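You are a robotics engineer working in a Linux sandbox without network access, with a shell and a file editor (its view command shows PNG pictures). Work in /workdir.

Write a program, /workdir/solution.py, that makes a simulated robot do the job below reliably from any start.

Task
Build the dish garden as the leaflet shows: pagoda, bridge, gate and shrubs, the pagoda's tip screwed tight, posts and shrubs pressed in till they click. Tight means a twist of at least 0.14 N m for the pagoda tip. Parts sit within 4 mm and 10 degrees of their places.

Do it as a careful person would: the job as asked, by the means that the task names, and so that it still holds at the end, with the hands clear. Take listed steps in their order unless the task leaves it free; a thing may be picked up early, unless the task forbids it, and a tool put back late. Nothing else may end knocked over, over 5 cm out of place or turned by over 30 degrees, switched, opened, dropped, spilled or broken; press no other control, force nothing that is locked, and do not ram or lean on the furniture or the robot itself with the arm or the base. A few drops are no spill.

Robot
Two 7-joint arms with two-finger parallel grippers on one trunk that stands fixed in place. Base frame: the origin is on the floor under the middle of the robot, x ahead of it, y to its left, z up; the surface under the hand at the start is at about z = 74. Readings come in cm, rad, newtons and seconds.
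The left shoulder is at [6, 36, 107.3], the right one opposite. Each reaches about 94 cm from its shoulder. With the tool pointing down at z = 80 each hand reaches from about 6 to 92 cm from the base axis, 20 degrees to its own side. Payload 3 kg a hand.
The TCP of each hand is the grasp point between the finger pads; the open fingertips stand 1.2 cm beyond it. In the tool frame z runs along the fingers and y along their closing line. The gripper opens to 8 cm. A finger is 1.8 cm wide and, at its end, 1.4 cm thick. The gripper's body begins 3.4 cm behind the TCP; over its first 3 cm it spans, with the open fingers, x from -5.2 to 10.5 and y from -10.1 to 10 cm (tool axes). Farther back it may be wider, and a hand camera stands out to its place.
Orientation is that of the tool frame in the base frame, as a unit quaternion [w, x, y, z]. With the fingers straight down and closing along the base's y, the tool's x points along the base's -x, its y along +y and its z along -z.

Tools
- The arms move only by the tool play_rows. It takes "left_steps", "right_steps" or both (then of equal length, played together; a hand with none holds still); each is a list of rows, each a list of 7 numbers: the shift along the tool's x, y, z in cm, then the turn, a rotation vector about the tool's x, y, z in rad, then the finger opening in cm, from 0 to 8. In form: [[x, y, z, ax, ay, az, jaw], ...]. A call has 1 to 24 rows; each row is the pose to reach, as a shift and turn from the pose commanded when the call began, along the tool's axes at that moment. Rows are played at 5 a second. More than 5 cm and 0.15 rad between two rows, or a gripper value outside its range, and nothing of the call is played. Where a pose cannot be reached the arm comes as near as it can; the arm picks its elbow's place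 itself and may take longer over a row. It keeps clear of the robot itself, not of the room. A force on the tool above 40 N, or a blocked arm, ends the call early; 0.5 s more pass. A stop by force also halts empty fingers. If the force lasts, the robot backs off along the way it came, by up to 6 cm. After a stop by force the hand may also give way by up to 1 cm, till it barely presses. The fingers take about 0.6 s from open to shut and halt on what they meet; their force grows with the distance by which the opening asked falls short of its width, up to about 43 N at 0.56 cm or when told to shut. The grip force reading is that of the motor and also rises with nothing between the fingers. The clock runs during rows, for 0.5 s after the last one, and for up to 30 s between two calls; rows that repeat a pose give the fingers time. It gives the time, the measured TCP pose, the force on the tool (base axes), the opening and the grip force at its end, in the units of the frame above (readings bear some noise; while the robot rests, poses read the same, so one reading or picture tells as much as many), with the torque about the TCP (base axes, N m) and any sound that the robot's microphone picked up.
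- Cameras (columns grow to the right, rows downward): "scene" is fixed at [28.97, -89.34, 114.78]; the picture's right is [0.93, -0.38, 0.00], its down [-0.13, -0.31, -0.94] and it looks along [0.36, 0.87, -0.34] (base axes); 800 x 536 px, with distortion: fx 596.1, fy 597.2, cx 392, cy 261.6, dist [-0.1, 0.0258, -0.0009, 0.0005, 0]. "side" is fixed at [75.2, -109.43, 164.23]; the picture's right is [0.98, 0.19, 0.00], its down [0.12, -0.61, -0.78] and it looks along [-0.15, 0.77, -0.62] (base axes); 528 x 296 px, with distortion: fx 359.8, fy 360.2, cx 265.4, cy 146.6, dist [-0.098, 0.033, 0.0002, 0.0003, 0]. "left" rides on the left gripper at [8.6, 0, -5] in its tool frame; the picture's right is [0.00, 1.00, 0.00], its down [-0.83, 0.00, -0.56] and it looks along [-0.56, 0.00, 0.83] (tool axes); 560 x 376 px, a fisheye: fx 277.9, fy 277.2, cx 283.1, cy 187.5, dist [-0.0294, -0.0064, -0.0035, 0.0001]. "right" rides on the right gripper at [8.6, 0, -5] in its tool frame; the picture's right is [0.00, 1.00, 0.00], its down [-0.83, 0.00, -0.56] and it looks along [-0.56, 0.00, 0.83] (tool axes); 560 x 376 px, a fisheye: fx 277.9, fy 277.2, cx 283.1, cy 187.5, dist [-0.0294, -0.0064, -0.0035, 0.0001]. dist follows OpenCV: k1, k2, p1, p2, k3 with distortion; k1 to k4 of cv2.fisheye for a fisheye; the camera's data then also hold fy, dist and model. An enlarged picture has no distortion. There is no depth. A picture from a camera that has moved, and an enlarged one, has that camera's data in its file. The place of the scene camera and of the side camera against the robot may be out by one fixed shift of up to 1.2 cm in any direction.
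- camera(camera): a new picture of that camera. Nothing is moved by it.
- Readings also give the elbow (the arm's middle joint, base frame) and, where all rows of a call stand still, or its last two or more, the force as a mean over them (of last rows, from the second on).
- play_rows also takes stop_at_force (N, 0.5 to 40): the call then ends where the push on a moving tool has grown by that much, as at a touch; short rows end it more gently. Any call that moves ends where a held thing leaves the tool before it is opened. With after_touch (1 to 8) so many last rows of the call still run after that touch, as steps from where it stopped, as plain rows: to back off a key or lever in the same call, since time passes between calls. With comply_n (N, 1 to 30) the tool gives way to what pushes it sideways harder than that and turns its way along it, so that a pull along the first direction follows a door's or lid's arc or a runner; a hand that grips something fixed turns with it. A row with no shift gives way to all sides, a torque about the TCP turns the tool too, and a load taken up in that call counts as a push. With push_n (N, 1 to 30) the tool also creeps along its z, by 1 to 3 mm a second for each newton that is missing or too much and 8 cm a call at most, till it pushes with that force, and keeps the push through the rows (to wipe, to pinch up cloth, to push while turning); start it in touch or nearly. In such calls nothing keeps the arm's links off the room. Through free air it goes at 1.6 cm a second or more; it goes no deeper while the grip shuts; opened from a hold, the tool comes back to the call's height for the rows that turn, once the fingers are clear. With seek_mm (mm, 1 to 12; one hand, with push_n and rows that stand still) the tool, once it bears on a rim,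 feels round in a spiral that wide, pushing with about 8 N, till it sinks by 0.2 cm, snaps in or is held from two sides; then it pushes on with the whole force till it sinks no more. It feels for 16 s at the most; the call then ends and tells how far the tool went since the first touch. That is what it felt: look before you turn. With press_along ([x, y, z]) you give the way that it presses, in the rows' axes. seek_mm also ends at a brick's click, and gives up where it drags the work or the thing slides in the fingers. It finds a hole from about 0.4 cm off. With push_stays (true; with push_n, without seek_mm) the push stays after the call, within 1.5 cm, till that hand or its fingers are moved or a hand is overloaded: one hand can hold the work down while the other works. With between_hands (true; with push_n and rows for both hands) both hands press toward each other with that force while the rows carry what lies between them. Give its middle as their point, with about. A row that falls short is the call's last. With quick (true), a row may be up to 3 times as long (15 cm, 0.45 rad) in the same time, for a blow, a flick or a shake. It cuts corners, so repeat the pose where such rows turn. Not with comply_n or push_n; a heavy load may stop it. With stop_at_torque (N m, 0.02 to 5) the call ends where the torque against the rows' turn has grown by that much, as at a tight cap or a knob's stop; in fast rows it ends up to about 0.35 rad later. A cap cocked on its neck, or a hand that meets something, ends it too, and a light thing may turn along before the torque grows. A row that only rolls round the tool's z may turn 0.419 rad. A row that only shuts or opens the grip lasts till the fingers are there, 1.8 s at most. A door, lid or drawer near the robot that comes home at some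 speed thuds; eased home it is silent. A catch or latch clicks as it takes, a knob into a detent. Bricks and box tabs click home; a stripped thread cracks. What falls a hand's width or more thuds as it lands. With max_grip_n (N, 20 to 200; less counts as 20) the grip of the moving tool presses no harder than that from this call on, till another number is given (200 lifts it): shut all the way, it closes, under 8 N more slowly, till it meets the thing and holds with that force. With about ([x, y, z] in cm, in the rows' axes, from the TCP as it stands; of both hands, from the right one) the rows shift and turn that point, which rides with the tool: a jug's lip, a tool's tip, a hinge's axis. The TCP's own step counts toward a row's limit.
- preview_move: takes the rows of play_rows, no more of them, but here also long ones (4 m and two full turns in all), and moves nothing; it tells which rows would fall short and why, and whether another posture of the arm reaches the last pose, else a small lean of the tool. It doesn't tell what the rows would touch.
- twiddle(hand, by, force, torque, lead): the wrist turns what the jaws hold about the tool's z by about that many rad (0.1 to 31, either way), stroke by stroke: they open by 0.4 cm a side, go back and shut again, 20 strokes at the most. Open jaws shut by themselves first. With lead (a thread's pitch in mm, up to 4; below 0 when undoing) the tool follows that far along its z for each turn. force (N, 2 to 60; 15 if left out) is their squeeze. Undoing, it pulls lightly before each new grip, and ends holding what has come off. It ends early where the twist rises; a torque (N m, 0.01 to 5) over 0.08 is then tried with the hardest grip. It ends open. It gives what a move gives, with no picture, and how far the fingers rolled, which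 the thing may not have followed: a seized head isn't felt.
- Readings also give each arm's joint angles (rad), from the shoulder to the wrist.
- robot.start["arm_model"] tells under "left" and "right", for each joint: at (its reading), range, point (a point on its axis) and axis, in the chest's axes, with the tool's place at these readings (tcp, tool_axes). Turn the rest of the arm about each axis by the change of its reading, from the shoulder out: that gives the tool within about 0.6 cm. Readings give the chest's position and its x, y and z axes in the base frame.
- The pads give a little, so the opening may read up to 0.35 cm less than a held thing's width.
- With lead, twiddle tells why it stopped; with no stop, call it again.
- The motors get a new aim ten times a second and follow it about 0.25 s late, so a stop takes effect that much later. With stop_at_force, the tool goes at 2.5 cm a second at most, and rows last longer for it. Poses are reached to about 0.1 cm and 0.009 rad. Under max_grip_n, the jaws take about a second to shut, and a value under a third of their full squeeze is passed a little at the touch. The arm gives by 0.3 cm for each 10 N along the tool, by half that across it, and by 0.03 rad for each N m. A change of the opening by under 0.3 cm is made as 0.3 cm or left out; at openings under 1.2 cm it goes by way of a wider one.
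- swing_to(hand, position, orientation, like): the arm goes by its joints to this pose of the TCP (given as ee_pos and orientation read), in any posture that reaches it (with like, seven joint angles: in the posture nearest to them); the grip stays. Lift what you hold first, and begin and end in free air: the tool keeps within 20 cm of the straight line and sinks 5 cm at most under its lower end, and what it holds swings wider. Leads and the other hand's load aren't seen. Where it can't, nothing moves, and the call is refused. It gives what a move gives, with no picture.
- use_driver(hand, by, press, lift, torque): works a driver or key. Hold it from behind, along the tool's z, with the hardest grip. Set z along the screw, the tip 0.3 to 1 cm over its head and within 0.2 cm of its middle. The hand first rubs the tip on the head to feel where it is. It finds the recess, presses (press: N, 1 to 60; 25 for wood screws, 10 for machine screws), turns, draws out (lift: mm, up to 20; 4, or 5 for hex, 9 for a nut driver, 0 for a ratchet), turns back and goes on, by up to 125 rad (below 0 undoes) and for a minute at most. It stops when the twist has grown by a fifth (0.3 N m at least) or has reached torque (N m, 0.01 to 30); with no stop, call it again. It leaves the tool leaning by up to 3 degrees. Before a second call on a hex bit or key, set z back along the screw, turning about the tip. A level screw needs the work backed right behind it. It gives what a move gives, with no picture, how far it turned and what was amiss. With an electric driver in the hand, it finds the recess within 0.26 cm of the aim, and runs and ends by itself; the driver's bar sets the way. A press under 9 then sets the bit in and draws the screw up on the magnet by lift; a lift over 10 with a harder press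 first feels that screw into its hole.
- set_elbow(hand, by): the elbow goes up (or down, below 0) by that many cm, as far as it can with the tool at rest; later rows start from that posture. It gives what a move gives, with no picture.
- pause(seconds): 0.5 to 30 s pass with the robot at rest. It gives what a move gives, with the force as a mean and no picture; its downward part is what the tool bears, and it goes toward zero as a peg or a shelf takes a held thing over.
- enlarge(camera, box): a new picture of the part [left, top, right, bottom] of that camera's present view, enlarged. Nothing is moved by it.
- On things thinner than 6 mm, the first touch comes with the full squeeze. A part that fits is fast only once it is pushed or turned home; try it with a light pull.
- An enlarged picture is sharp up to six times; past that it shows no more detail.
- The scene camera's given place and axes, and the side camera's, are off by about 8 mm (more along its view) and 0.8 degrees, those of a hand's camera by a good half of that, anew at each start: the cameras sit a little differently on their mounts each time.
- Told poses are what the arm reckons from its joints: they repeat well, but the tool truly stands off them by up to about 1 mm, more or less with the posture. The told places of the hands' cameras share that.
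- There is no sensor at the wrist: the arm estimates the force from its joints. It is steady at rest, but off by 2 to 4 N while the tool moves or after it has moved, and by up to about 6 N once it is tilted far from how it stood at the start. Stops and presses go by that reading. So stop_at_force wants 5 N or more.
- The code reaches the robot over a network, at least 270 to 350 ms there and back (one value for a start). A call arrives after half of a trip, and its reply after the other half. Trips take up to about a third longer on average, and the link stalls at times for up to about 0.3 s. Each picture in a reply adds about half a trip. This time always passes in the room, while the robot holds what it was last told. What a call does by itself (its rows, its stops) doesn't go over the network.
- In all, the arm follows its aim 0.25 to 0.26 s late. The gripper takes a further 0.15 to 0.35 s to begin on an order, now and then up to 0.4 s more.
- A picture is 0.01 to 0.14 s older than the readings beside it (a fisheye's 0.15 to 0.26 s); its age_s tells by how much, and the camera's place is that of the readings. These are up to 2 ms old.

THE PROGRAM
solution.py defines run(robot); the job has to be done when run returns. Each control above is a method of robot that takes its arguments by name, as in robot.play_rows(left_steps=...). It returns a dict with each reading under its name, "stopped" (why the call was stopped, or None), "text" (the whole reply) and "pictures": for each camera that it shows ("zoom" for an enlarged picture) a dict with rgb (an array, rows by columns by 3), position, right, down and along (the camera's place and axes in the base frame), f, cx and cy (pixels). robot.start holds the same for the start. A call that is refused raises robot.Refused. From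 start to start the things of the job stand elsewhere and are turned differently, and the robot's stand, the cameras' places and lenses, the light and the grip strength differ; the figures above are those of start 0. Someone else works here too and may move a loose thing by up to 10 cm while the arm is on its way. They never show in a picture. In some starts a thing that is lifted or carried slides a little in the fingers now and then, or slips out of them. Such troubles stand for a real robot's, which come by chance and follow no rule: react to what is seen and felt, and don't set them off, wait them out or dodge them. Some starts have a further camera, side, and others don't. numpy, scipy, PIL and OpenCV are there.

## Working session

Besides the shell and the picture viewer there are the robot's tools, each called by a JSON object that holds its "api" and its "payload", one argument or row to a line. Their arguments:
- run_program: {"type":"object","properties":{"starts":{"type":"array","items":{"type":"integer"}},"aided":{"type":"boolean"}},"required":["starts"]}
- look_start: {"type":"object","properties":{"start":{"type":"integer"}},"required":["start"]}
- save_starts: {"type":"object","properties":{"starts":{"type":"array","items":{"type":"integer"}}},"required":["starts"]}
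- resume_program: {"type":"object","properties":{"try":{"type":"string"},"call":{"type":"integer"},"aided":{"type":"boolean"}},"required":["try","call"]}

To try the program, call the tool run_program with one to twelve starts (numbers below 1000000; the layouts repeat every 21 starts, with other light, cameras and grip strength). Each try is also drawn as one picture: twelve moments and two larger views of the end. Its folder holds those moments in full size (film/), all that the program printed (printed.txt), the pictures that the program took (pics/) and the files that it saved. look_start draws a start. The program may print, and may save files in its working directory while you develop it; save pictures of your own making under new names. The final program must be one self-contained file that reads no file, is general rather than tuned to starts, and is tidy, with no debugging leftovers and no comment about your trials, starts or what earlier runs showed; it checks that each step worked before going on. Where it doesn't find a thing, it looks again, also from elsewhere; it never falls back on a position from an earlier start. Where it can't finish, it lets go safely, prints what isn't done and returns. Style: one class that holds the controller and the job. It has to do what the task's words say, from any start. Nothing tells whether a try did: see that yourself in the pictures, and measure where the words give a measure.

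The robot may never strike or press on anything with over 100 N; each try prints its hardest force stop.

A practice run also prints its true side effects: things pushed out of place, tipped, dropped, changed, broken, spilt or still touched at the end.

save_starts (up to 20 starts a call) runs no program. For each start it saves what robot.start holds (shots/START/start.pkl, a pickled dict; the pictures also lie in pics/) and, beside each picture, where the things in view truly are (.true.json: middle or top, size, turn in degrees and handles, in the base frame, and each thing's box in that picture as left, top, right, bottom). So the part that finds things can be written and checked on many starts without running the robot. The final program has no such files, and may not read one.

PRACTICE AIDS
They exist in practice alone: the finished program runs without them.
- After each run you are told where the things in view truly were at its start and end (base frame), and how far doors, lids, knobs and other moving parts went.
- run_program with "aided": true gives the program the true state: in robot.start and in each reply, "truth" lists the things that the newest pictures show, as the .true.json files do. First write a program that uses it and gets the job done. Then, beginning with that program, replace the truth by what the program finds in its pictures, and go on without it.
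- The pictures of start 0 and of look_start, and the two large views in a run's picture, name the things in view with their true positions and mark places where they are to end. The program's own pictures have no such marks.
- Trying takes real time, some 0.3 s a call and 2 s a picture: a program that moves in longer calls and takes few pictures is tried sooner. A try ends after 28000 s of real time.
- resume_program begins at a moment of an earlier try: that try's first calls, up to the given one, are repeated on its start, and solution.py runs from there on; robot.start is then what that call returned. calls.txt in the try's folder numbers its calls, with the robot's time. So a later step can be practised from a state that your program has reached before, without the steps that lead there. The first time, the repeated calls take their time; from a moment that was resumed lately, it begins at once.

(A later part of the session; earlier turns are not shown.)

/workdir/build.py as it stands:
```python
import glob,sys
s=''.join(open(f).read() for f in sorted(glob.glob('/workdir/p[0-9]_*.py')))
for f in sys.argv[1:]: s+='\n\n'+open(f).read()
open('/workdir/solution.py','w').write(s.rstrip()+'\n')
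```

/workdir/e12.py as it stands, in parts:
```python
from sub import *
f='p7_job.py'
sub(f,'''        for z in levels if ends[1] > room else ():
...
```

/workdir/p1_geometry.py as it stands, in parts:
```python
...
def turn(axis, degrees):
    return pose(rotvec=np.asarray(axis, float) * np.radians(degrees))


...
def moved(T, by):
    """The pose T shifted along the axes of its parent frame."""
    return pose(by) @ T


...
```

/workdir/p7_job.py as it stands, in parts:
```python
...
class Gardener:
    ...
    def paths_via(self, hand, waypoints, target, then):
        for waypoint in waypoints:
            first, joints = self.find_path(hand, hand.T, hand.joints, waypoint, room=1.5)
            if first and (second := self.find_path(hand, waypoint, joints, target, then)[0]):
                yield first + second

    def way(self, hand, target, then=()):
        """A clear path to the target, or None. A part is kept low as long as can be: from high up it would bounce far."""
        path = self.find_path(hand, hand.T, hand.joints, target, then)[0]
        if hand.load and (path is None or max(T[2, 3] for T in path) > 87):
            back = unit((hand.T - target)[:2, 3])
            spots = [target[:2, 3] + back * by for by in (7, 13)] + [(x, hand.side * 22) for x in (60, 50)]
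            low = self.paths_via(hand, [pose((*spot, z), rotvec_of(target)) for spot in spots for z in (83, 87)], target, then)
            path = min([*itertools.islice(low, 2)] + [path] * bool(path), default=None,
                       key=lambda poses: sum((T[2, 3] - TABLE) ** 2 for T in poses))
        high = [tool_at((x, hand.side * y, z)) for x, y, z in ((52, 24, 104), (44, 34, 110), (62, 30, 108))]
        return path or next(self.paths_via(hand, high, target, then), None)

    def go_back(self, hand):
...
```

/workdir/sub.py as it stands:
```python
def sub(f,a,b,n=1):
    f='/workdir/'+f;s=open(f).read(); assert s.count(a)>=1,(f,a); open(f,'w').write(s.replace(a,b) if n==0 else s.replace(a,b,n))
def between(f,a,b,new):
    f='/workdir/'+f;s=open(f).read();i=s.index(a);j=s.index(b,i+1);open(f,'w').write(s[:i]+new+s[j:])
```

```bash
cd /workdir && python3 - <<'E'
from sub import *
sub('p7_job.py','''        return path or next(self.paths_via(hand, high, target, then), None)
''','''        beside = [moved(target, turn(Z, heading)[:3, 0] * 8 + Z * 2) for heading in (180, 135, 225, 90, 270)]
        return path or next(self.paths_via(hand, high + beside, target, then), None)
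''')
E
sed -i 's/    if not ok: explain.*/    t0=time.time();g.way(h,above,line(above,P));print("   %.1fs"%(time.time()-t0))/' t72.py; timeout 550 python3 t72.py; python3 t71.py | grep '^way'
```

```text
cost 10.7 -51/133 [ 94.222 -27.261  76.513] False
   4.1s
cost 10.8 -54/133 [ 94.168 -27.472  76.495] True
   2.9s
cost 10.9 -51/133 [ 93.99  -27.353  76.522] True
   3.1s
cost 11.3 -52/133 [ 94.293 -27.626  76.626] True
   3.8s
way True 54.5 [2.31, 1.47]
```

```bash
cd /workdir && python3 build.py && mkdir -p old/c14 && cp p[0-9]_*.py old/c14/ && cp solution.py old/c14/solution_061.py && python3 -m pyflakes solution.py 2>/dev/null | head; awk 'length>125{print FILENAME": "FNR": "length}' solution.py; wc -l solution.py; head -20 solution.py
```

```text
solution.py: 916: 137
solution.py: 1422: 127
solution.py: 1481: 126
solution.py: 1606: 126
2293 solution.py
"""Build the dish garden: pagoda, bridge, shrubs and gate, in the leaflet's order.

Lengths are in cm. A pose is a 4 x 4 matrix. Things are found by their colour and then measured by
fitting their known edges to the pictures of the hand cameras, which are calibrated on the dish.
"""
import itertools
from types import SimpleNamespace

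import cv2
import numpy as np
from scipy import ndimage
from scipy.spatial.transform import Rotation

X, Y, Z = np.eye(3)
HANDS = ("left", "right")
TABLE = 74.0

# The dish in its own frame: x runs toward the pagoda's end, y away from the name plate.
LAWN, ROD_TOP = 3.3, 16.92
ROD, BRIDGE = (8.5, 4.0), (-1.0, -3.5)
```

{"api": "run_program", "payload": {
  "starts": [216,217,218,219,220,221,222,223,224,225,226,227]
}}

```text
start 216: the program ran to its end; ended at 1173 s after 463 calls; force stops 0; side effects: none; picture: runs/061_start216/film.png
truly, at the start (base frame, cm): garden dish middle [71.0, -1.2, 82.4], turned -89.0 degrees; pagoda plinth middle [70.1, -44.9, 75.7], turned 112.0 degrees; large roof middle [44.7, -39.5, 75.0], turned -86.0 degrees; large storey middle [75.4, -31.0, 74.9], turned -108.0 degrees; medium roof middle [63.7, -31.2, 74.9], turned 16.0 degrees; small storey middle [71.9, -37.7, 74.8], turned -122.0 degrees; small roof middle [78.3, -37.2, 74.8], turned 155.0 degrees; bridge railing middle [74.5, 33.0, 78.0], turned -90.0 degrees; bridge railing middle [74.5, 22.0, 78.0], turned -90.0 degrees; bridge deck middle [48.9, -22.2, 75.2], turned -119.0 degrees; gate lintel middle [78.4, 47.6, 74.7], turned -110.0 degrees; pagoda tip middle [59.6, -23.0, 75.1], turned -143.0 degrees; gate post middle [67.5, 31.5, 79.2], turned 90.0 degrees; gate post middle [67.5, 25.5, 79.2], turned 90.0 degrees; green shrub middle [90.3, 21.4, 75.9], turned 164.0 degrees; red shrub middle [54.9, 23.9, 75.9], turned -1.0 degrees
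truly, at the end (base frame, cm): garden dish middle [71.0, -1.2, 82.4], turned -89.0 degrees; pagoda plinth middle [75.2, -9.7, 78.9], turned 1.0 degrees; large roof middle [75.1, -9.6, 81.6], turned -179.0 degrees; large storey middle [75.1, -9.7, 83.6], turned 91.0 degrees; medium roof middle [75.2, -9.7, 85.4], turned -89.0 degrees; small storey middle [75.1, -9.7, 87.2], turned 2.0 degrees; small roof middle [75.1, -9.6, 88.8], turned 1.0 degrees; bridge railing middle [65.6, -0.4, 80.2], turned -89.0 degrees; bridge railing middle [69.1, -0.2, 80.2], turned 92.0 degrees; bridge deck middle [67.4, -0.3, 78.4], turned -89.0 degrees; gate lintel middle [67.2, 8.7, 84.5], turned -88.0 degrees; pagoda tip middle [75.2, -9.6, 91.5], turned -96.0 degrees; gate post middle [64.2, 8.6, 80.5], turned -134.0 degrees; gate post middle [70.4, 8.8, 80.5], turned 150.0 degrees; green shrub middle [65.7, -12.2, 79.1], turned 106.0 degrees; red shrub middle [76.7, 0.9, 79.1], turned -13.0 degrees
Trying again: the lintel is no longer where it was.
The dish garden is built.

start 217: the program ran to its end; ended at 1295 s after 508 calls; force stops 0; side effects: none; picture: runs/061_start217/film.png
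truly, at the start (base frame, cm): garden dish middle [73.2, 4.5, 82.4], turned -91.0 degrees; pagoda plinth middle [49.4, -13.6, 75.7], turned -172.0 degrees; large roof middle [50.5, -31.1, 75.0], turned 62.0 degrees; large storey middle [63.6, -29.7, 74.9], turned -72.0 degrees; medium roof middle [71.5, -17.0, 74.9], turned -129.0 degrees; small storey middle [81.3, -13.7, 74.8], turned -176.0 degrees; small roof middle [57.7, -40.4, 74.8], turned 35.0 degrees; bridge railing middle [74.5, 38.0, 78.0], turned -90.0 degrees; bridge railing middle [74.5, 27.0, 78.0], turned -90.0 degrees; bridge deck middle [51.8, -3.3, 75.2], turned -66.0 degrees; gate lintel middle [55.6, 17.5, 74.7], turned 84.0 degrees; pagoda tip middle [55.4, 7.4, 75.1], turned 175.0 degrees; gate post middle [67.5, 36.5, 79.2], turned 90.0 degrees; gate post middle [67.5, 30.5, 79.2], turned 90.0 degrees; green shrub middle [76.0, 51.0, 75.9], turned 76.0 degrees; red shrub middle [86.7, 39.2, 76.3], turned 91.0 degrees
truly, at the end (base frame, cm): garden dish middle [73.3, 4.5, 82.4], turned -91.0 degrees; pagoda plinth middle [77.0, -4.1, 78.9], turned 88.0 degrees; large roof middle [77.0, -4.0, 81.6], turned -2.0 degrees; large storey middle [77.0, -4.1, 83.6], turned 179.0 degrees; medium roof middle [77.1, -4.0, 85.4], turned 178.0 degrees; small storey middle [77.0, -4.1, 87.2], turned 178.0 degrees; small roof middle [77.1, -4.0, 88.8], turned 179.0 degrees; bridge railing middle [68.1, 5.4, 80.2], turned -91.0 degrees; bridge railing middle [71.4, 5.5, 80.2], turned 89.0 degrees; bridge deck middle [69.8, 5.5, 78.4], turned -91.0 degrees; gate lintel middle [70.0, 14.6, 84.5], turned 89.0 degrees; pagoda tip middle [77.0, -4.1, 91.5], turned 107.0 degrees; gate post middle [73.1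, 14.5, 80.5], turned 178.0 degrees; gate post middle [66.9, 14.7, 80.5], turned -167.0 degrees; green shrub middle [67.5, -6.2, 79.1], turned 118.0 degrees; red shrub middle [79.1, 6.4, 79.1], turned -89.0 degrees
Trying again: the green shrub is no longer where it was.
The dish garden is built.

start 218: the program ran to its end; ended at 1341 s after 497 calls; force stops 0; side effects: none; picture: runs/061_start218/film.png
truly, at the start (base frame, cm): garden dish middle [71.8, 6.3, 82.4], turned -88.0 degrees; pagoda plinth middle [89.3, -27.1, 75.7], turned -151.0 degrees; large roof middle [46.3, -22.5, 75.0], turned -41.0 degrees; large storey middle [60.7, -29.7, 74.9], turned 168.0 degrees; medium roof middle [55.5, -13.2, 74.9], turned 121.0 degrees; small storey middle [78.2, -21.7, 74.8], turned 1.0 degrees; small roof middle [49.6, 2.6, 74.8], turned 37.0 degrees; bridge railing middle [71.0, 45.7, 78.0], turned -78.0 degrees; bridge railing middle [73.3, 35.0, 78.0], turned -78.0 degrees; bridge deck middle [47.2, 21.9, 75.2], turned 149.0 degrees; gate lintel middle [41.8, 5.4, 74.7], turned -177.0 degrees; pagoda tip middle [56.5, 9.0, 75.1], turned 40.0 degrees; gate post middle [64.5, 42.8, 79.2], turned 102.0 degrees; gate post middle [65.7, 36.9, 79.2], turned 102.0 degrees; green shrub middle [94.9, 41.0, 75.9], turned -153.0 degrees; red shrub middle [87.5, 41.1, 75.9], turned -109.0 degrees
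truly, at the end (base frame, cm): garden dish middle [71.8, 6.3, 82.4], turned -88.0 degrees; pagoda plinth middle [76.0, -2.1, 78.9], turned -88.0 degrees; large roof middle [76.0, -2.1, 81.6], turned -178.0 degrees; large storey middle [76.0, -2.1, 83.6], turned 92.0 degrees; medium roof middle [76.0, -2.1, 85.4], turned 91.0 degrees; small storey middle [76.0, -2.1, 87.2], turned 1.0 degrees; small roof middle [76.0, -2.1, 88.8], turned -89.0 degrees; bridge railing middle [66.6, 7.1, 80.2], turned -88.0 degrees; bridge railing middle [69.9, 7.1, 80.2], turned 92.0 degrees; bridge deck middle [68.2, 7.2, 78.4], turned 92.0 degrees; gate lintel middle [68.0, 16.1, 84.5], turned -89.0 degrees; pagoda tip middle [76.0, -2.1, 91.5], turned -111.0 degrees; gate post middle [71.1, 16.3, 80.5], turned 61.0 degrees; gate post middle [64.9, 16.1, 80.5], turned 137.0 degrees; green shrub middle [66.6, -4.7, 79.1], turned 121.0 degrees; red shrub middle [77.5, 8.4, 79.1], turned 131.0 degrees
The dish garden is built.

start 219: the program ran to its end; ended at 1322 s after 494 calls; force stops 0; side effects: none; picture: runs/061_start219/film.png
truly, at the start (base frame, cm): garden dish middle [70.7, 1.7, 82.4], turned -95.0 degrees; pagoda plinth middle [78.6, -21.6, 75.7], turned -64.0 degrees; large roof middle [48.0, -9.9, 75.0], turned 175.0 degrees; large storey middle [64.8, -35.5, 74.9], turned 41.0 degrees; medium roof middle [54.7, -21.3, 74.9], turned -58.0 degrees; small storey middle [57.9, -30.5, 74.8], turned 175.0 degrees; small roof middle [75.4, -43.2, 74.8], turned -41.0 degrees; bridge railing middle [79.0, 38.0, 78.0], turned -90.0 degrees; bridge railing middle [79.0, 27.0, 78.0], turned -90.0 degrees; bridge deck middle [44.9, 3.2,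 75.2], turned -6.0 degrees; gate lintel middle [54.1, 15.7, 74.7], turned 18.0 degrees; pagoda tip middle [64.0, -19.4, 75.1], turned -88.0 degrees; gate post middle [72.0, 36.5, 79.2], turned 90.0 degrees; gate post middle [72.0, 30.5, 79.2], turned 90.0 degrees; green shrub middle [83.8, 49.5, 75.9], turned -122.0 degrees; red shrub middle [91.6, 31.5, 75.9], turned -177.0 degrees
truly, at the end (base frame, cm): garden dish middle [70.8, 1.7, 82.4], turned -95.0 degrees; pagoda plinth middle [73.9, -7.2, 78.9], turned -95.0 degrees; large roof middle [74.0, -7.1, 81.6], turned 84.0 degrees; large storey middle [74.0, -7.2, 83.6], turned -95.0 degrees; medium roof middle [74.0, -7.2, 85.4], turned 174.0 degrees; small storey middle [74.0, -7.1, 87.2], turned 84.0 degrees; small roof middle [74.0, -7.1, 88.8], turned -6.0 degrees; bridge railing middle [65.7, 3.1, 80.2], turned -96.0 degrees; bridge railing middle [69.0, 2.9, 80.2], turned 84.0 degrees; bridge deck middle [67.4, 3.0, 78.4], turned 84.0 degrees; gate lintel middle [68.3, 12.0, 84.5], turned 85.0 degrees; pagoda tip middle [73.9, -7.2, 91.5], turned -83.0 degrees; gate post middle [65.1, 12.3, 80.5], turned 25.0 degrees; gate post middle [71.3, 11.7, 80.5], turned -66.0 degrees; green shrub middle [64.3, -8.6, 79.1], turned 114.0 degrees; red shrub middle [76.7, 3.1, 79.1], turned -21.0 degrees
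The dish garden is built.

start 220: the program ran to its end; ended at 1918 s after 669 calls; force stops 0; side effects: none; picture: runs/061_start220/film.png
truly, at the start (base frame, cm): garden dish middle [72.5, -2.6, 82.4], turned -91.0 degrees; pagoda plinth middle [51.0, -4.9, 75.7], turned -46.0 degrees; large roof middle [48.6, -20.8, 75.0], turned 98.0 degrees; large storey middle [64.8, -52.9, 74.9], turned 139.0 degrees; medium roof middle [75.6, -43.9, 74.9], turned 49.0 degrees; small storey middle [67.3, -26.3, 74.8], turned -19.0 degrees; small roof middle [57.3, -32.0, 74.8], turned 86.0 degrees; bridge railing middle [74.5, 33.0, 78.0], turned -90.0 degrees; bridge railing middle [74.5, 22.0, 78.0], turned -90.0 degrees; bridge deck middle [44.5, 7.2, 75.2], turned -27.0 degrees; gate lintel middle [57.5, 24.1, 74.7], turned 3.0 degrees; pagoda tip middle [70.7, -21.6, 75.1], turned -164.0 degrees; gate post middle [67.5, 31.5, 79.2], turned 90.0 degrees; gate post middle [67.5, 25.5, 79.2], turned 90.0 degrees; green shrub middle [94.6, 42.3, 75.9], turned 178.0 degrees; red shrub middle [91.1, 24.1, 75.9], turned -13.0 degrees
truly, at the end (base frame, cm): garden dish middle [72.5, -2.6, 82.4], turned -92.0 degrees; pagoda plinth middle [76.2, -11.3, 78.9], turned 179.0 degrees; large roof middle [76.3, -11.3, 81.6], turned -1.0 degrees; large storey middle [76.3, -11.2, 83.6], turned 88.0 degrees; medium roof middle [76.2, -11.2, 85.4], turned 89.0 degrees; small storey middle [76.3, -11.3, 87.2], turned 88.0 degrees; small roof middle [76.3, -11.3, 88.8], turned -92.0 degrees; bridge railing middle [67.4, -1.4, 80.2], turned -91.0 degrees; bridge railing middle [70.8, -1.5, 80.2], turned 89.0 degrees; bridge deck middle [69.1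, -1.5, 78.4], turned 89.0 degrees; gate lintel middle [69.3, 7.4, 84.5], turned 88.0 degrees; pagoda tip middle [76.3, -11.2, 91.5], turned 126.0 degrees; gate post middle [66.1, 7.5, 80.5], turned 149.0 degrees; gate post middle [72.3, 7.4, 80.5], turned -16.0 degrees; green shrub middle [66.7, -13.3, 79.1], turned -134.0 degrees; red shrub middle [78.3, -0.8, 79.1], turned -73.0 degrees
Trying again: the tip needs another grip.
Trying again: the tip needs another grip.
Trying again: the place for the tip does not show where it was.
Trying again: the deck slipped out of the fingers.
Trying again: the red shrub slipped out of the fingers.
Trying again: the green shrub slipped out of the fingers.
Trying again: the post is no longer where it was.
Trying again: the post slipped out of the fingers.
Trying again: the post is not in its place.
The dish garden is built.

start 221: the program ran to its end; ended at 1449 s after 563 calls; force stops 1, the hardest at 40 N; side effects: none; picture: runs/061_start221/film.png
truly, at the start (base frame, cm): garden dish middle [76.4, -1.1, 82.4], turned 98.0 degrees; pagoda plinth middle [54.9, -43.4, 75.7], turned -153.0 degrees; large roof middle [83.6, -23.9, 75.0], turned -177.0 degrees; large storey middle [80.0, -33.1, 74.9], turned -90.0 degrees; medium roof middle [71.7, -22.4, 74.9], turned -129.0 degrees; small storey middle [64.8, -21.8, 74.8], turned 8.0 degrees; small roof middle [90.1, -34.8, 74.8], turned 37.0 degrees; bridge railing middle [87.8, 33.6, 78.0], turned -91.0 degrees; bridge railing middle [87.7, 22.6, 78.0], turned -91.0 degrees; bridge deck middle [51.7, -22.9, 75.2], turned -130.0 degrees; gate lintel middle [50.1, -10.9, 74.7], turned -42.0 degrees; pagoda tip middle [59.7, -5.0, 75.1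], turned -139.0 degrees; gate post middle [80.8, 32.1, 79.2], turned 89.0 degrees; gate post middle [80.7, 26.1, 79.2], turned 89.0 degrees; green shrub middle [83.4, 39.5, 76.3], turned 170.0 degrees; red shrub middle [70.0, 33.7, 75.9], turned 169.0 degrees
truly, at the end (base frame, cm): garden dish middle [76.4, -1.1, 82.4], turned 98.0 degrees; pagoda plinth middle [71.2, 6.7, 78.9], turned 98.0 degrees; large roof middle [71.2, 6.8, 81.6], turned -82.0 degrees; large storey middle [71.2, 6.7, 83.6], turned 98.0 degrees; medium roof middle [71.2, 6.7, 85.4], turned -172.0 degrees; small storey middle [71.2, 6.7, 87.2], turned -172.0 degrees; small roof middle [71.2, 6.7, 88.8], turned 98.0 degrees; bridge railing middle [78.2, -1.9, 80.2], turned -82.0 degrees; bridge railing middle [81.6, -1.4, 80.2], turned -82.0 degrees; bridge deck middle [79.9, -1.7, 78.4], turned 98.0 degrees; gate lintel middle [81.2, -10.5, 84.5], turned 99.0 degrees; pagoda tip middle [71.2, 6.7, 91.5], turned -127.0 degrees; gate post middle [84.3, -10.1, 80.5], turned 176.0 degrees; gate post middle [78.2, -11.0, 80.5], turned -40.0 degrees; green shrub middle [80.3, 10.3, 79.1], turned -7.0 degrees; red shrub middle [70.9, -3.9, 79.1], turned 113.0 degrees
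The dish garden is built.

start 222: the program ran to its end; ended at 1369 s after 529 calls; force stops 0; side effects: none; picture: runs/061_start222/film.png
truly, at the start (base frame, cm): garden dish middle [68.5, -4.7, 82.4], turned -92.0 degrees; pagoda plinth middle [63.8, -47.0, 75.7], turned 167.0 degrees; large roof middle [74.3, -52.8, 75.0], turned 132.0 degrees; large storey middle [47.9, -12.5, 74.9], turned 19.0 degrees; medium roof middle [88.9, -40.4, 74.9], turned 8.0 degrees; small storey middle [71.0, -38.1, 74.8], turned 156.0 degrees; small roof middle [57.4, -25.5, 74.8], turned 112.0 degrees; bridge railing middle [74.5, 33.0, 78.0], turned -90.0 degrees; bridge railing middle [74.5, 22.0, 78.0], turned -90.0 degrees; bridge deck middle [48.0, -1.9, 75.2], turned -140.0 degrees; gate lintel middle [47.6, 16.7, 74.7], turned -167.0 degrees; pagoda tip middle [47.5, -36.1, 75.1], turned 169.0 degrees; gate post middle [67.5, 31.5, 79.2], turned 90.0 degrees; gate post middle [67.5, 25.5, 79.2], turned 90.0 degrees; green shrub middle [74.4, 45.1, 75.9], turned -94.0 degrees; red shrub middle [91.3, 17.7, 75.9], turned -174.0 degrees
truly, at the end (base frame, cm): garden dish middle [68.6, -4.7, 82.4], turned -92.0 degrees; pagoda plinth middle [72.2, -13.4, 78.9], turned -93.0 degrees; large roof middle [72.2, -13.4, 81.6], turned -2.0 degrees; large storey middle [72.2, -13.4, 83.6], turned 88.0 degrees; medium roof middle [72.2, -13.4, 85.4], turned -93.0 degrees; small storey middle [72.3, -13.4, 87.2], turned 177.0 degrees; small roof middle [72.2, -13.4, 88.8], turned 178.0 degrees; bridge railing middle [63.4, -3.5, 80.2], turned -92.0 degrees; bridge railing middle [66.8, -3.8, 80.2], turned 87.0 degrees; bridge deck middle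 [65.1, -3.6, 78.4], turned -92.0 degrees; gate lintel middle [65.4, 5.4, 84.5], turned -92.0 degrees; pagoda tip middle [72.2, -13.4, 91.5], turned 79.0 degrees; gate post middle [68.6, 5.3, 80.5], turned 164.0 degrees; gate post middle [62.4, 5.5, 80.5], turned -152.0 degrees; green shrub middle [75.0, 5.0, 79.1], turned 12.0 degrees; red shrub middle [74.4, -3.0, 79.1], turned -18.0 degrees
Trying again: the red shrub needs another grip.
The dish garden is built.

start 223: the program ran to its end; ended at 1330 s after 522 calls; force stops 0; side effects: none; picture: runs/061_start223/film.png
truly, at the start (base frame, cm): garden dish middle [65.7, -5.7, 82.4], turned -91.0 degrees; pagoda plinth middle [82.1, -33.1, 75.7], turned -20.0 degrees; large roof middle [75.5, -51.9, 75.0], turned -88.0 degrees; large storey middle [69.7, -26.8, 74.9], turned 21.0 degrees; medium roof middle [54.4, -34.7, 74.9], turned 26.0 degrees; small storey middle [64.5, -25.3, 74.8], turned -180.0 degrees; small roof middle [70.7, -35.7, 74.8], turned -81.0 degrees; bridge railing middle [73.8, 42.8, 78.0], turned -91.0 degrees; bridge railing middle [73.7, 31.8, 78.0], turned -91.0 degrees; bridge deck middle [48.1, -15.8, 75.2], turned -132.0 degrees; gate lintel middle [49.9, 20.6, 74.7], turned -55.0 degrees; pagoda tip middle [87.4, -23.1, 75.1], turned 174.0 degrees; gate post middle [66.8, 41.4, 79.2], turned 89.0 degrees; gate post middle [66.7, 35.4, 79.2], turned 89.0 degrees; green shrub middle [62.3, 47.3, 76.1], turned -76.0 degrees; red shrub middle [88.9, 33.7, 75.9], turned -1.0 degrees
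truly, at the end (base frame, cm): garden dish middle [65.7, -5.7, 82.4], turned -91.0 degrees; pagoda plinth middle [69.7, -14.2, 78.9], turned 180.0 degrees; large roof middle [69.7, -14.2, 81.6], turned 89.0 degrees; large storey middle [69.7, -14.2, 83.6], turned 179.0 degrees; medium roof middle [69.6, -14.2, 85.4], turned 89.0 degrees; small storey middle [69.6, -14.2, 87.2], turned -91.0 degrees; small roof middle [69.6, -14.2, 88.8], turned -91.0 degrees; bridge railing middle [60.4, -4.8, 80.2], turned -91.0 degrees; bridge railing middle [63.8, -4.8, 80.2], turned 89.0 degrees; bridge deck middle [62.1, -4.7, 78.4], turned -91.0 degrees; gate lintel middle [62.3, 4.3, 84.5], turned -91.0 degrees; pagoda tip middle [69.6, -14.2, 91.5], turned 96.0 degrees; gate post middle [59.2, 4.4, 80.5], turned -135.0 degrees; gate post middle [65.4, 4.3, 80.5], turned -151.0 degrees; green shrub middle [71.8, 4.2, 79.1], turned -32.0 degrees; red shrub middle [71.5, -3.8, 79.1], turned -30.0 degrees
Trying again: the lintel is no longer where it was.
The dish garden is built.

start 224: the program ran to its end; ended at 1757 s after 595 calls; force stops 0; side effects: none; picture: runs/061_start224/film.png
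truly, at the start (base frame, cm): garden dish middle [72.5, -9.1, 82.4], turned -92.0 degrees; pagoda plinth middle [76.4, -37.5, 75.7], turned 4.0 degrees; large roof middle [84.2, -39.4, 75.0], turned -20.0 degrees; large storey middle [56.1, -42.2, 74.9], turned -129.0 degrees; medium roof middle [49.0, -31.2, 74.9], turned -161.0 degrees; small storey middle [59.4, -30.8, 74.8], turned 177.0 degrees; small roof middle [68.4, -54.8, 74.8], turned 131.0 degrees; bridge railing middle [74.5, 28.0, 78.0], turned -90.0 degrees; bridge railing middle [74.5, 17.0, 78.0], turned -90.0 degrees; bridge deck middle [44.9, -13.2, 75.2], turned -167.0 degrees; gate lintel middle [49.0, 27.5, 74.7], turned 173.0 degrees; pagoda tip middle [53.7, -22.1, 75.1], turned -176.0 degrees; gate post middle [67.5, 26.5, 79.2], turned 90.0 degrees; gate post middle [67.5, 20.5, 79.2], turned 90.0 degrees; green shrub middle [85.8, 32.7, 76.3], turned 98.0 degrees; red shrub middle [64.7, 40.0, 75.9], turned -122.0 degrees
truly, at the end (base frame, cm): garden dish middle [72.5, -9.1, 82.4], turned -92.0 degrees; pagoda plinth middle [76.2, -17.7, 78.9], turned 178.0 degrees; large roof middle [76.2, -17.7, 81.6], turned 178.0 degrees; large storey middle [76.2, -17.7, 83.6], turned -2.0 degrees; medium roof middle [76.2, -17.8, 85.4], turned -92.0 degrees; small storey middle [76.2, -17.8, 87.2], turned -2.0 degrees; small roof middle [76.2, -17.8, 88.8], turned 178.0 degrees; bridge railing middle [67.3, -8.1, 80.2], turned -92.0 degrees; bridge railing middle [70.7, -8.2, 80.2], turned 88.0 degrees; bridge deck middle [69.0, -8.1, 78.4], turned -92.0 degrees; gate lintel middle [69.3, 1.0, 84.5], turned 88.0 degrees; pagoda tip middle [76.2, -17.8, 91.5], turned -100.0 degrees; gate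 post middle [66.2, 1.1, 80.5], turned 13.0 degrees; gate post middle [72.4, 0.9, 80.5], turned 119.0 degrees; green shrub middle [66.6, -19.8, 79.1], turned 175.0 degrees; red shrub middle [78.3, -7.3, 79.1], turned -2.0 degrees
Trying again: the small storey is no longer where it was.
Trying again: the green shrub slipped out of the fingers.
Trying again: the lintel slipped out of the fingers.
The dish garden is built.

start 225: the program ran to its end; ended at 1508 s after 546 calls; force stops 0; side effects: none; picture: runs/061_start225/film.png
truly, at the start (base frame, cm): garden dish middle [72.6, -5.4, 82.4], turned -94.0 degrees; pagoda plinth middle [76.0, -43.7, 75.7], turned -91.0 degrees; large roof middle [46.3, -31.4, 75.0], turned -153.0 degrees; large storey middle [54.3, -38.6, 74.9], turned -58.0 degrees; medium roof middle [78.0, -33.6, 74.9], turned 89.0 degrees; small storey middle [57.5, -44.1, 74.8], turned 68.0 degrees; small roof middle [86.0, -36.8, 74.8], turned 148.0 degrees; bridge railing middle [74.5, 28.0, 78.0], turned -90.0 degrees; bridge railing middle [74.5, 17.0, 78.0], turned -90.0 degrees; bridge deck middle [50.1, 10.6, 75.2], turned 168.0 degrees; gate lintel middle [55.0, 21.1, 74.7], turned -132.0 degrees; pagoda tip middle [65.7, -27.6, 75.1], turned 89.0 degrees; gate post middle [67.5, 26.5, 79.2], turned 90.0 degrees; gate post middle [67.5, 20.5, 79.2], turned 90.0 degrees; green shrub middle [92.9, 32.7, 75.9], turned 15.0 degrees; red shrub middle [59.3, 30.6, 75.9], turned 48.0 degrees
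truly, at the end (base frame, cm): garden dish middle [72.6, -5.4, 82.4], turned -94.0 degrees; pagoda plinth middle [75.9, -14.2, 78.9], turned -94.0 degrees; large roof middle [76.0, -14.2, 81.6], turned 86.0 degrees; large storey middle [75.9, -14.1, 83.6], turned 176.0 degrees; medium roof middle [75.9, -14.1, 85.4], turned 85.0 degrees; small storey middle [75.9, -14.2, 87.2], turned 176.0 degrees; small roof middle [76.0, -14.2, 88.8], turned -94.0 degrees; bridge railing middle [67.4, -4.1, 80.2], turned -95.0 degrees; bridge railing middle [70.8, -4.4, 80.2], turned 85.0 degrees; bridge deck middle [69.1, -4.3, 78.4], turned -95.0 degrees; gate lintel middle [69.8, 4.8, 84.5], turned -94.0 degrees; pagoda tip middle [75.9, -14.2, 91.5], turned 107.0 degrees; gate post middle [66.7, 5.0, 80.5], turned -140.0 degrees; gate post middle [72.9, 4.6, 80.5], turned -170.0 degrees; green shrub middle [79.3, 4.1, 79.1], turned 72.0 degrees; red shrub middle [78.5, -3.9, 79.1], turned 68.0 degrees
Trying again: the place for the tip does not show where it was.
Trying again: the deck is no longer where it was.
The dish garden is built.

start 226: the program ran to its end; ended at 1365 s after 513 calls; force stops 0; side effects: none; picture: runs/061_start226/film.png
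truly, at the start (base frame, cm): garden dish middle [72.2, 7.8, 82.4], turned -87.0 degrees; pagoda plinth middle [67.8, -23.4, 75.7], turned -118.0 degrees; large roof middle [84.1, -24.0, 75.0], turned 179.0 degrees; large storey middle [54.0, -23.0, 74.9], turned -32.0 degrees; medium roof middle [59.5, -15.0, 74.9], turned -175.0 degrees; small storey middle [64.6, -38.7, 74.8], turned -155.0 degrees; small roof middle [67.3, -16.2, 74.8], turned -79.0 degrees; bridge railing middle [75.2, 45.3, 78.0], turned -90.0 degrees; bridge railing middle [75.3, 34.3, 78.0], turned -90.0 degrees; bridge deck middle [45.5, 7.6, 75.2], turned -104.0 degrees; gate lintel middle [50.1, 31.5, 74.7], turned -40.0 degrees; pagoda tip middle [79.7, -12.4, 75.1], turned 120.0 degrees; gate post middle [68.3, 43.8, 79.2], turned 90.0 degrees; gate post middle [68.3, 37.8, 79.2], turned 90.0 degrees; green shrub middle [94.6, 33.5, 75.9], turned 26.0 degrees; red shrub middle [58.9, 53.3, 75.9], turned -150.0 degrees
truly, at the end (base frame, cm): garden dish middle [72.2, 7.8, 82.4], turned -87.0 degrees; pagoda plinth middle [76.6, -0.5, 78.9], turned -177.0 degrees; large roof middle [76.7, -0.5, 81.6], turned -177.0 degrees; large storey middle [76.7, -0.5, 83.6], turned -87.0 degrees; medium roof middle [76.6, -0.5, 85.4], turned -177.0 degrees; small storey middle [76.6, -0.5, 87.2], turned 93.0 degrees; small roof middle [76.6, -0.5, 88.8], turned 3.0 degrees; bridge railing middle [66.9, 8.6, 80.2], turned -88.0 degrees; bridge railing middle [70.3, 8.7, 80.2], turned 93.0 degrees; bridge deck middle [68.6, 8.7, 78.4], turned -88.0 degrees; gate lintel middle [68.2, 17.7, 84.5], turned -87.0 degrees; pagoda tip middle [76.6, -0.5, 91.5], turned -74.0 degrees; gate post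 middle [65.1, 17.4, 80.5], turned 47.0 degrees; gate post middle [71.3, 17.7, 80.5], turned -119.0 degrees; green shrub middle [67.2, -3.3, 79.1], turned 123.0 degrees; red shrub middle [77.9, 10.1, 79.1], turned -12.0 degrees
The dish garden is built.

start 227: the program ran to its end; ended at 1486 s after 534 calls; force stops 0; side effects: none; picture: runs/061_start227/film.png
truly, at the start (base frame, cm): garden dish middle [70.7, -12.1, 82.4], turned -91.0 degrees; pagoda plinth middle [70.9, -36.5, 75.7], turned 32.0 degrees; large roof middle [75.0, -47.9, 75.0], turned 31.0 degrees; large storey middle [61.2, -44.7, 74.9], turned 27.0 degrees; medium roof middle [44.9, -22.2, 74.9], turned -166.0 degrees; small storey middle [57.9, -52.4, 74.8], turned -16.0 degrees; small roof middle [62.1, -31.6, 74.8], turned -5.0 degrees; bridge railing middle [70.9, 24.4, 78.0], turned -83.0 degrees; bridge railing middle [72.2, 13.4, 78.0], turned -83.0 degrees; bridge deck middle [50.8, 12.8, 75.2], turned 100.0 degrees; gate lintel middle [51.8, -10.0, 74.7], turned -38.0 degrees; pagoda tip middle [88.6, -36.2, 75.1], turned -106.0 degrees; gate post middle [64.1, 22.0, 79.2], turned 97.0 degrees; gate post middle [64.8, 16.1, 79.2], turned 97.0 degrees; green shrub middle [91.1, 32.2, 75.9], turned -27.0 degrees; red shrub middle [45.9, 26.1, 75.9], turned 97.0 degrees
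truly, at the end (base frame, cm): garden dish middle [70.7, -12.1, 82.4], turned -91.0 degrees; pagoda plinth middle [74.6, -20.6, 78.9], turned 179.0 degrees; large roof middle [74.6, -20.6, 81.6], turned -1.0 degrees; large storey middle [74.6, -20.6, 83.6], turned 89.0 degrees; medium roof middle [74.6, -20.6, 85.4], turned -91.0 degrees; small storey middle [74.6, -20.6, 87.2], turned 89.0 degrees; small roof middle [74.6, -20.6, 88.8], turned -90.0 degrees; bridge railing middle [65.5, -11.0, 80.2], turned -90.0 degrees; bridge railing middle [68.9, -11.2, 80.2], turned 90.0 degrees; bridge deck middle [67.2, -11.1, 78.4], turned 90.0 degrees; gate lintel middle [67.2, -2.0, 84.5], turned 90.0 degrees; pagoda tip middle [74.6, -20.6, 91.5], turned 56.0 degrees; gate post middle [64.2, -2.0, 80.5], turned -62.0 degrees; gate post middle [70.4, -2.1, 80.5], turned -121.0 degrees; green shrub middle [65.1, -22.8, 79.1], turned 89.0 degrees; red shrub middle [76.5, -10.1, 79.1], turned -36.0 degrees
Trying again: the railing was not caught.
Trying again: the red shrub is no longer where it was.
The dish garden is built.
```

```bash
cd /workdir && cmp solution.py old/c14/solution_061.py && echo same; ls runs/061_start221 | head; ls runs/061_start221/film; head -5 runs/061_start221/calls.txt; grep -n -i -E "limit|40 N|blocked" runs/061_start221/calls.txt | head; cat runs/061_start221/printed.txt
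```

```text
same
calls.txt
film
film.png
pics
printed.txt
solution.py
00_0s.png
01_47s.png
02_100s.png
03_160s.png
04_234s.png
05_336s.png
06_421s.png
07_640s.png
08_891s.png
09_1100s.png
10_1287s.png
11_1449s.png
1 2.2 s play_rows
2 2.6 s camera
3 5.7 s play_rows
4 6.1 s camera
5 9.0 s play_rows
The dish garden is built.
```

View /workdir/runs/061_start221/film.png

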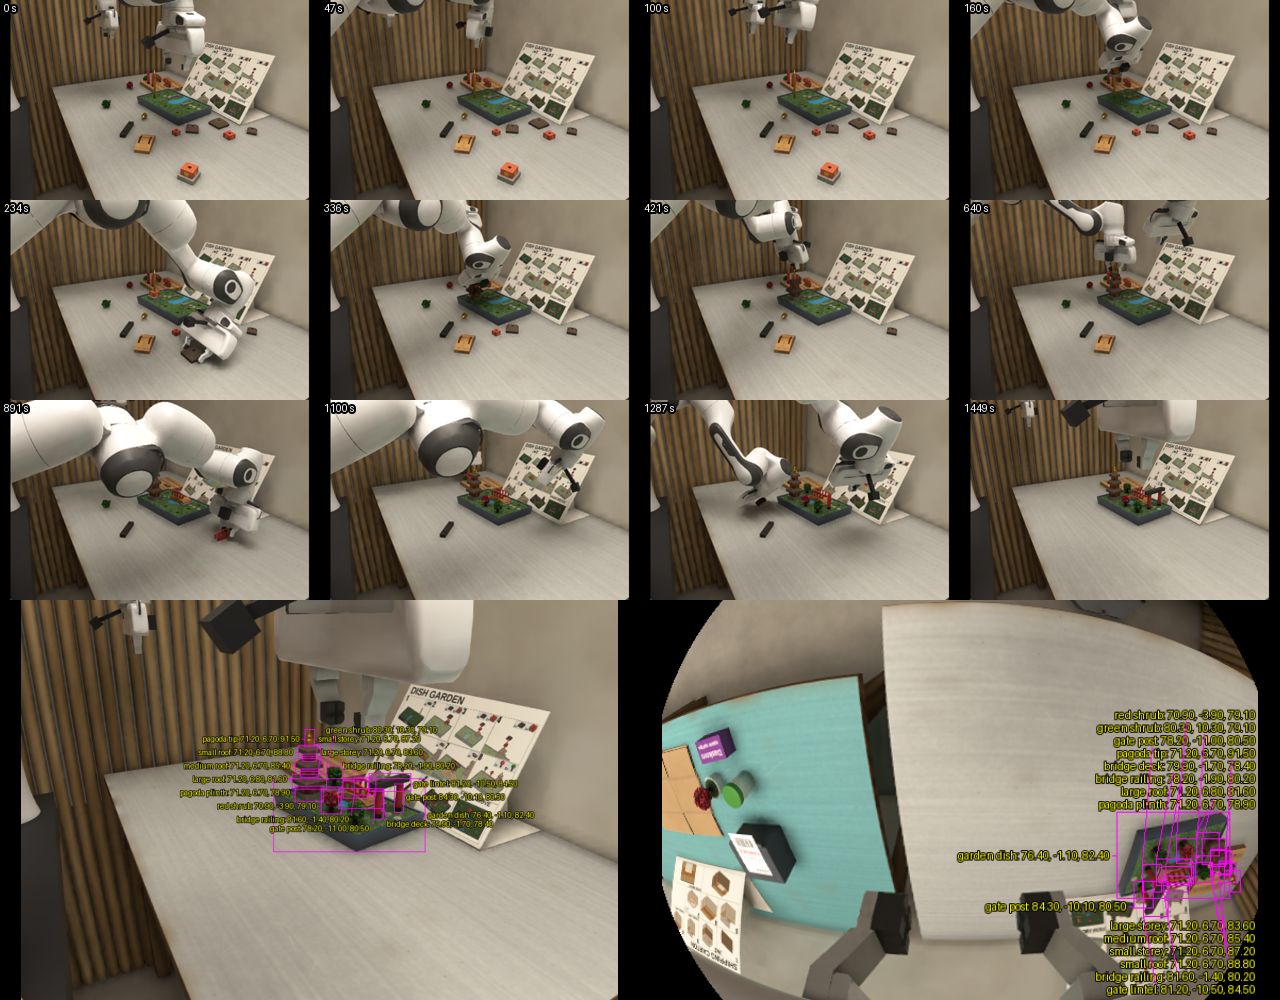

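```bash
cd /workdir && awk '{$1="";$2="";print}' runs/061_start221/calls.txt | sort | uniq -c | sort -rn | head; ls runs/061_start221/pics | wc -l; ls runs/061_start221/pics | head -4; sed -n 830,985p p7_job.py
```

```text
    384   s play_rows
    170   s enlarge
      8   s camera
      1   s twiddle
364
000_left.json
000_left.png
000_right.json
000_right.png
    def release(self, hand):
        """Let go and back off. Where the jaws open at a slant, the hand rises as much as the lower finger sinks."""
        thing, hand.load = hand.load, None
        jaw = self.opening(hand.T, hand.width, thing)
        self.play(hand, [moved(hand.T, Z * abs(hand.T[2, 1]) * (jaw - hand.width) / 2)] * 2, jaw)
        self.back_off(hand)

    def lay_down(self, hand, P):
        thing, above = hand.load, moved(P, Z * 4)
        self.travel(hand, above, line(above, P))
        self.approach(hand, moved(P, Z * 0.8))
        self.go(hand, moved(P, -Z * 0.3), 0.08, stop_at_force=5)
        self.release(hand)
        thing.T = moved(thing.T, Z * (TABLE - lowest(thing.kind, thing.T)))
        thing.moves += 1
        if not self.confirm(hand, thing) or thing.sure <= thing.kind.proof:
            self.lose(thing, "may not lie as it was put down", fell=True)

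    def line_up(self, hand, step, aside):
        """Bring the held part just over the mouth of its seat, or aside of it. Returns the tool pose that seats it."""
        thing = hand.load
        for _ in range(3):
            if not self.measure_held(hand, self.close_views(hand, step, thing, thing.T)):
                hand.firm = False
                raise Setback(f"the {thing.name} does not show clearly in the fingers")
            P = nearest_alike(thing.kind, self.aim(step) @ shift(*aside), thing.T) @ inv(hand.grasp)
            off = np.linalg.norm((P - hand.T)[:2, 3]) + twist(P, hand.T) / 15
            if off > 1 and not np.isfinite(self.rate(hand, [P], hand.width, thing, step.entry + 1.5)[0]):
                raise Setback(f"the {thing.name} has turned in the fingers")
            self.settle(hand, moved(P, Z * (step.entry + 0.5)))
            if off < 0.4:
                break
        return P

    def lower(self, hand, P, entry):
        """Go down to P, slowly at the mouth and at the end, till the way is barred. Returns the height left.

        The force reading is rough, so a stop counts only if it comes twice at one height.
        """
        heights = np.r_[np.arange(entry + 0.4, max(entry - 2.0, 0.6), -0.12), np.arange(entry - 2.0, 0.6, -0.4),
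                        np.arange(0.6, -0.75, -0.08)]
        left = np.inf
        for force in (5, 5.5, 6.5, 8, 9, 11, 13, 15):
            rows = [moved(P, Z * h) for h in heights if P[2, 3] + h < hand.T[2, 3]]
            free = self.play(hand, rows, stop_at_force=force)
            left, before = hand.T[2, 3] - P[2, 3], left
            if free or (before - left < 0.15 and left < entry + 0.25):
                break
        return left

    def seek(self, hand, P, entry, home):
        """Feel round for the way in and follow it, as long as that gets the part deeper. Returns the height left."""
        left = hand.T[2, 3] - P[2, 3]
        for _ in range(3):
            self.play(hand, [hand.T] * 3, push_n=8, seek_mm=2.5, press_along=(-hand.T[2, :3]).tolist())
            left, before = hand.T[2, 3] - P[2, 3], left
            if before - left > 5:
                left = self.lower(hand, moved(hand.T, -Z * left), entry)
            if left < home or before - left < 0.7:
                break
        return left

    def press(self, hand):
        """Push straight down, harder each time, till there is a click. The arm gives more along the tool than across."""
        for depth in (0.45, 0.68, 0.9, 1.1, 1.3):
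            if self.clicked:
                break
            give = -depth * (Z + hand.T[2, 2] * hand.T[:3, 2])
            ramp = np.r_[np.linspace(0.2, 1, 11), 1, 1, 1, 0.7, 0.35, 0, 0]
            self.play(hand, [moved(hand.T, give * share) for share in ramp], stop_at_force=37)
        return self.clicked

    def seat(self, hand, step, P):
        """Put the held part into its place. A long part would turn in the fingers if it felt its way in."""
        thing, above = hand.load, moved(P, Z * (step.entry + 1.5))
        self.travel(hand, above, line(above, P))
        self.park(self.other(hand), [P, above], thing.kind, thing.T)
        long = thing.kind.long
        for count, aside in enumerate(((0, 0), (0, 0), (0.14, 0), (-0.14, 0), (0, 0.09), (0, -0.09))):
            P, self.clicked = self.line_up(hand, step, aside), False
            left, home = self.lower(hand, P, step.entry), step.entry / 2 if long else 0.55
            if left > max(home, 0 if count else step.entry - 2.2) and (count > 4 or not long):
                left = self.seek(hand, P, step.entry, home)
            if -0.5 < left < home:
                step.clicked = step.clicks and self.press(hand)
                step.thing, step.hand = thing, hand
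                self.release(hand)
                return
            self.rise(hand, step.entry + 1.0 - left)
        self.shunned.append((hand.name, P))
        step.misses += 1
        hand.firm = step.misses % 2 == 1
        raise Setback(f"the {thing.name} does not go in")

    def inspect(self, hand, step, thing):
        """The pose in which the cameras show a part on or just over its seat, or None."""
        kind = thing.kind
        views, goal = self.close_views(hand, step, thing, self.goal(step)), self.goal(step)
        tipped = [goal @ shift(x) @ turn(Y, a * np.sign(x)) @ shift(-x) for x in (-2.3, 2.3) for a in (7, 15)]
        T = best_fit(views, kind.shape, [goal] + tipped * kind.long + flipped(kind, [goal]), (0.3, 0.3, 0.3, 4, 4, 4), 0.3)
        if max(filled(view, kind, T) for view in views) > 0.2 and evidence(views, kind.shape, T) > 0.16:
            return T
        return goal if step.clicked and min(filled(view, kind, goal) for view in views) > 0.7 else None

    def sits(self, step, T):
        kind, goal = KINDS[step.name], self.goal(step)
        off = centre(kind, T) - centre(kind, goal)
        return np.linalg.norm(off[:2]) < 0.35 and -0.5 < off[2] < 0.3 and twist(T, nearest_alike(kind, goal, T)) < 7

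    def check(self, hand, step):
        """Look, from other sides if need be, whether the step's part sits; one that does not is loose again."""
        thing, seen = step.thing, None
        for spin in (None, 0, -70, 50):
            point = centre(thing.kind, self.goal(step))
            if spin is not None:
                if not any(self.watch(hand, point, hand.side * spin, 15, distance) for distance in (22, 28, 34)):
                    continue
                self.park(self.other(hand), [hand.T], thing.kind, self.goal(step))
            T = self.inspect(hand, step, thing)
            if T is not None and self.sits(step, T):
                thing.T = flat(*T[:2, 3], self.goal(step)[2, 3], yaw_of(T)) if step.name == "deck" else self.goal(step)
                return
            seen = seen if T is None else T
        step.thing = None
        if seen is None:
            self.lose(thing, "is not in its place", fell=True)
        thing.T = seen
        raise Setback(f"the {thing.name} does not sit well")

    def reach_down(self, thing, height, jaw):
        """Bring the better hand straight over a seated part. Returns it and the tool pose at that height on the part."""
        spins = [tool_at(carry(thing.T, Z * height), spin) for spin in range(-90, 91, 15)]
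        costs = {hand.name: ndimage.maximum_filter1d(self.rate(hand, spins, jaw, thing, 4), 5) for hand in self.hands}
        hand = min(self.hands, key=lambda h: costs[h.name].min())
        P = spins[costs[hand.name].argmin()]
        self.park(self.other(hand), [P, moved(P, Z * 4)], thing.kind, thing.T)
        self.travel(hand, moved(P, Z * 4), line(moved(P, Z * 4), P), jaw)
        return hand, P

    def push_home(self, step):
        """Press a part that stands in its socket from above, with shut fingers."""
        hand, P = self.reach_down(step.thing, step.thing.kind.hull[:, 2].max() + 1.2, 0.0)
        self.settle(hand, moved(P, Z * 2))
        self.clicked = False
        self.lower(hand, P, 1.5)
        step.clicked = self.press(hand)
        self.back_off(hand)
        return hand

    def tighten(self, step):
        """Take the tip from straight above, with the fingertips well clear of the roof, and screw it down."""
        thing = step.thing
        hand, P = self.reach_down(thing, 1.65, 4.5)
        view = self.zoom(hand, centre(thing.kind, thing.T), 4, thing)
        T, share = fit([view], thing.kind.shape, thing.T, (0.3, 0.3, 0.02, 3, 3, 1), 0.3)
        P = moved(P, (T - thing.T)[:3, 3] * (share > 0.5))
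```

```bash
cd /workdir
python3 build.py x_log.py && grep -n "does not show where" -B22 p7_job.py | head -60
```

```text
513-    def close_views(self, hand, step, thing, T):
514-        """Both hands' views of a part at T over its place, each aligned on what the part goes into.
515-
516-        If the near hand sees too little of that, its view is aligned on the part, as the other hand sees it.
517-        """
518-        base, kind, B, goal = self.base(step)
519-        point = centre(thing.kind, T)
520-        reach = (point[2] - min(goal[2, 3], TABLE + LAWN + 3)) / 2
521-        views = [self.zoom(hand, point, thing.kind.radius + 3, thing, base),
522-                 self.zoom(self.other(hand), point - Z * reach, reach + thing.kind.radius + 2, thing, base)]
523-        aligned = []
524-        for view in views:
525-            same = [altered(view, screens=view.screens + screens_in(view, boxes_at(T, thing.kind.boxes)))]
526-            seen = best_fit(same, kind.shape, round_about(B, view.T[:3, :2].T, 0.3), (0.15, 0.15, 0.15, 0.1, 0.1, 0.3), 0.2)
527-            view.screens += [place_solid(B, planes) for planes in kind.shape.solids]
528-            view.screens += [box_solid(*box(300, 300, TABLE, TABLE + LAWN - 0.2))]
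529-            if evidence(same, kind.shape, seen) > 0.18 and view.T[2, 3] > goal[2, 3] + step.entry:
530-                view.T = B @ inv(seen) @ view.T
531-                aligned.append(view)
532-        if not aligned:
533-            self.surveyed = base is not None
534-            self.review()
535:            raise Setback(f"the place for the {thing.name} does not show where it was")
```

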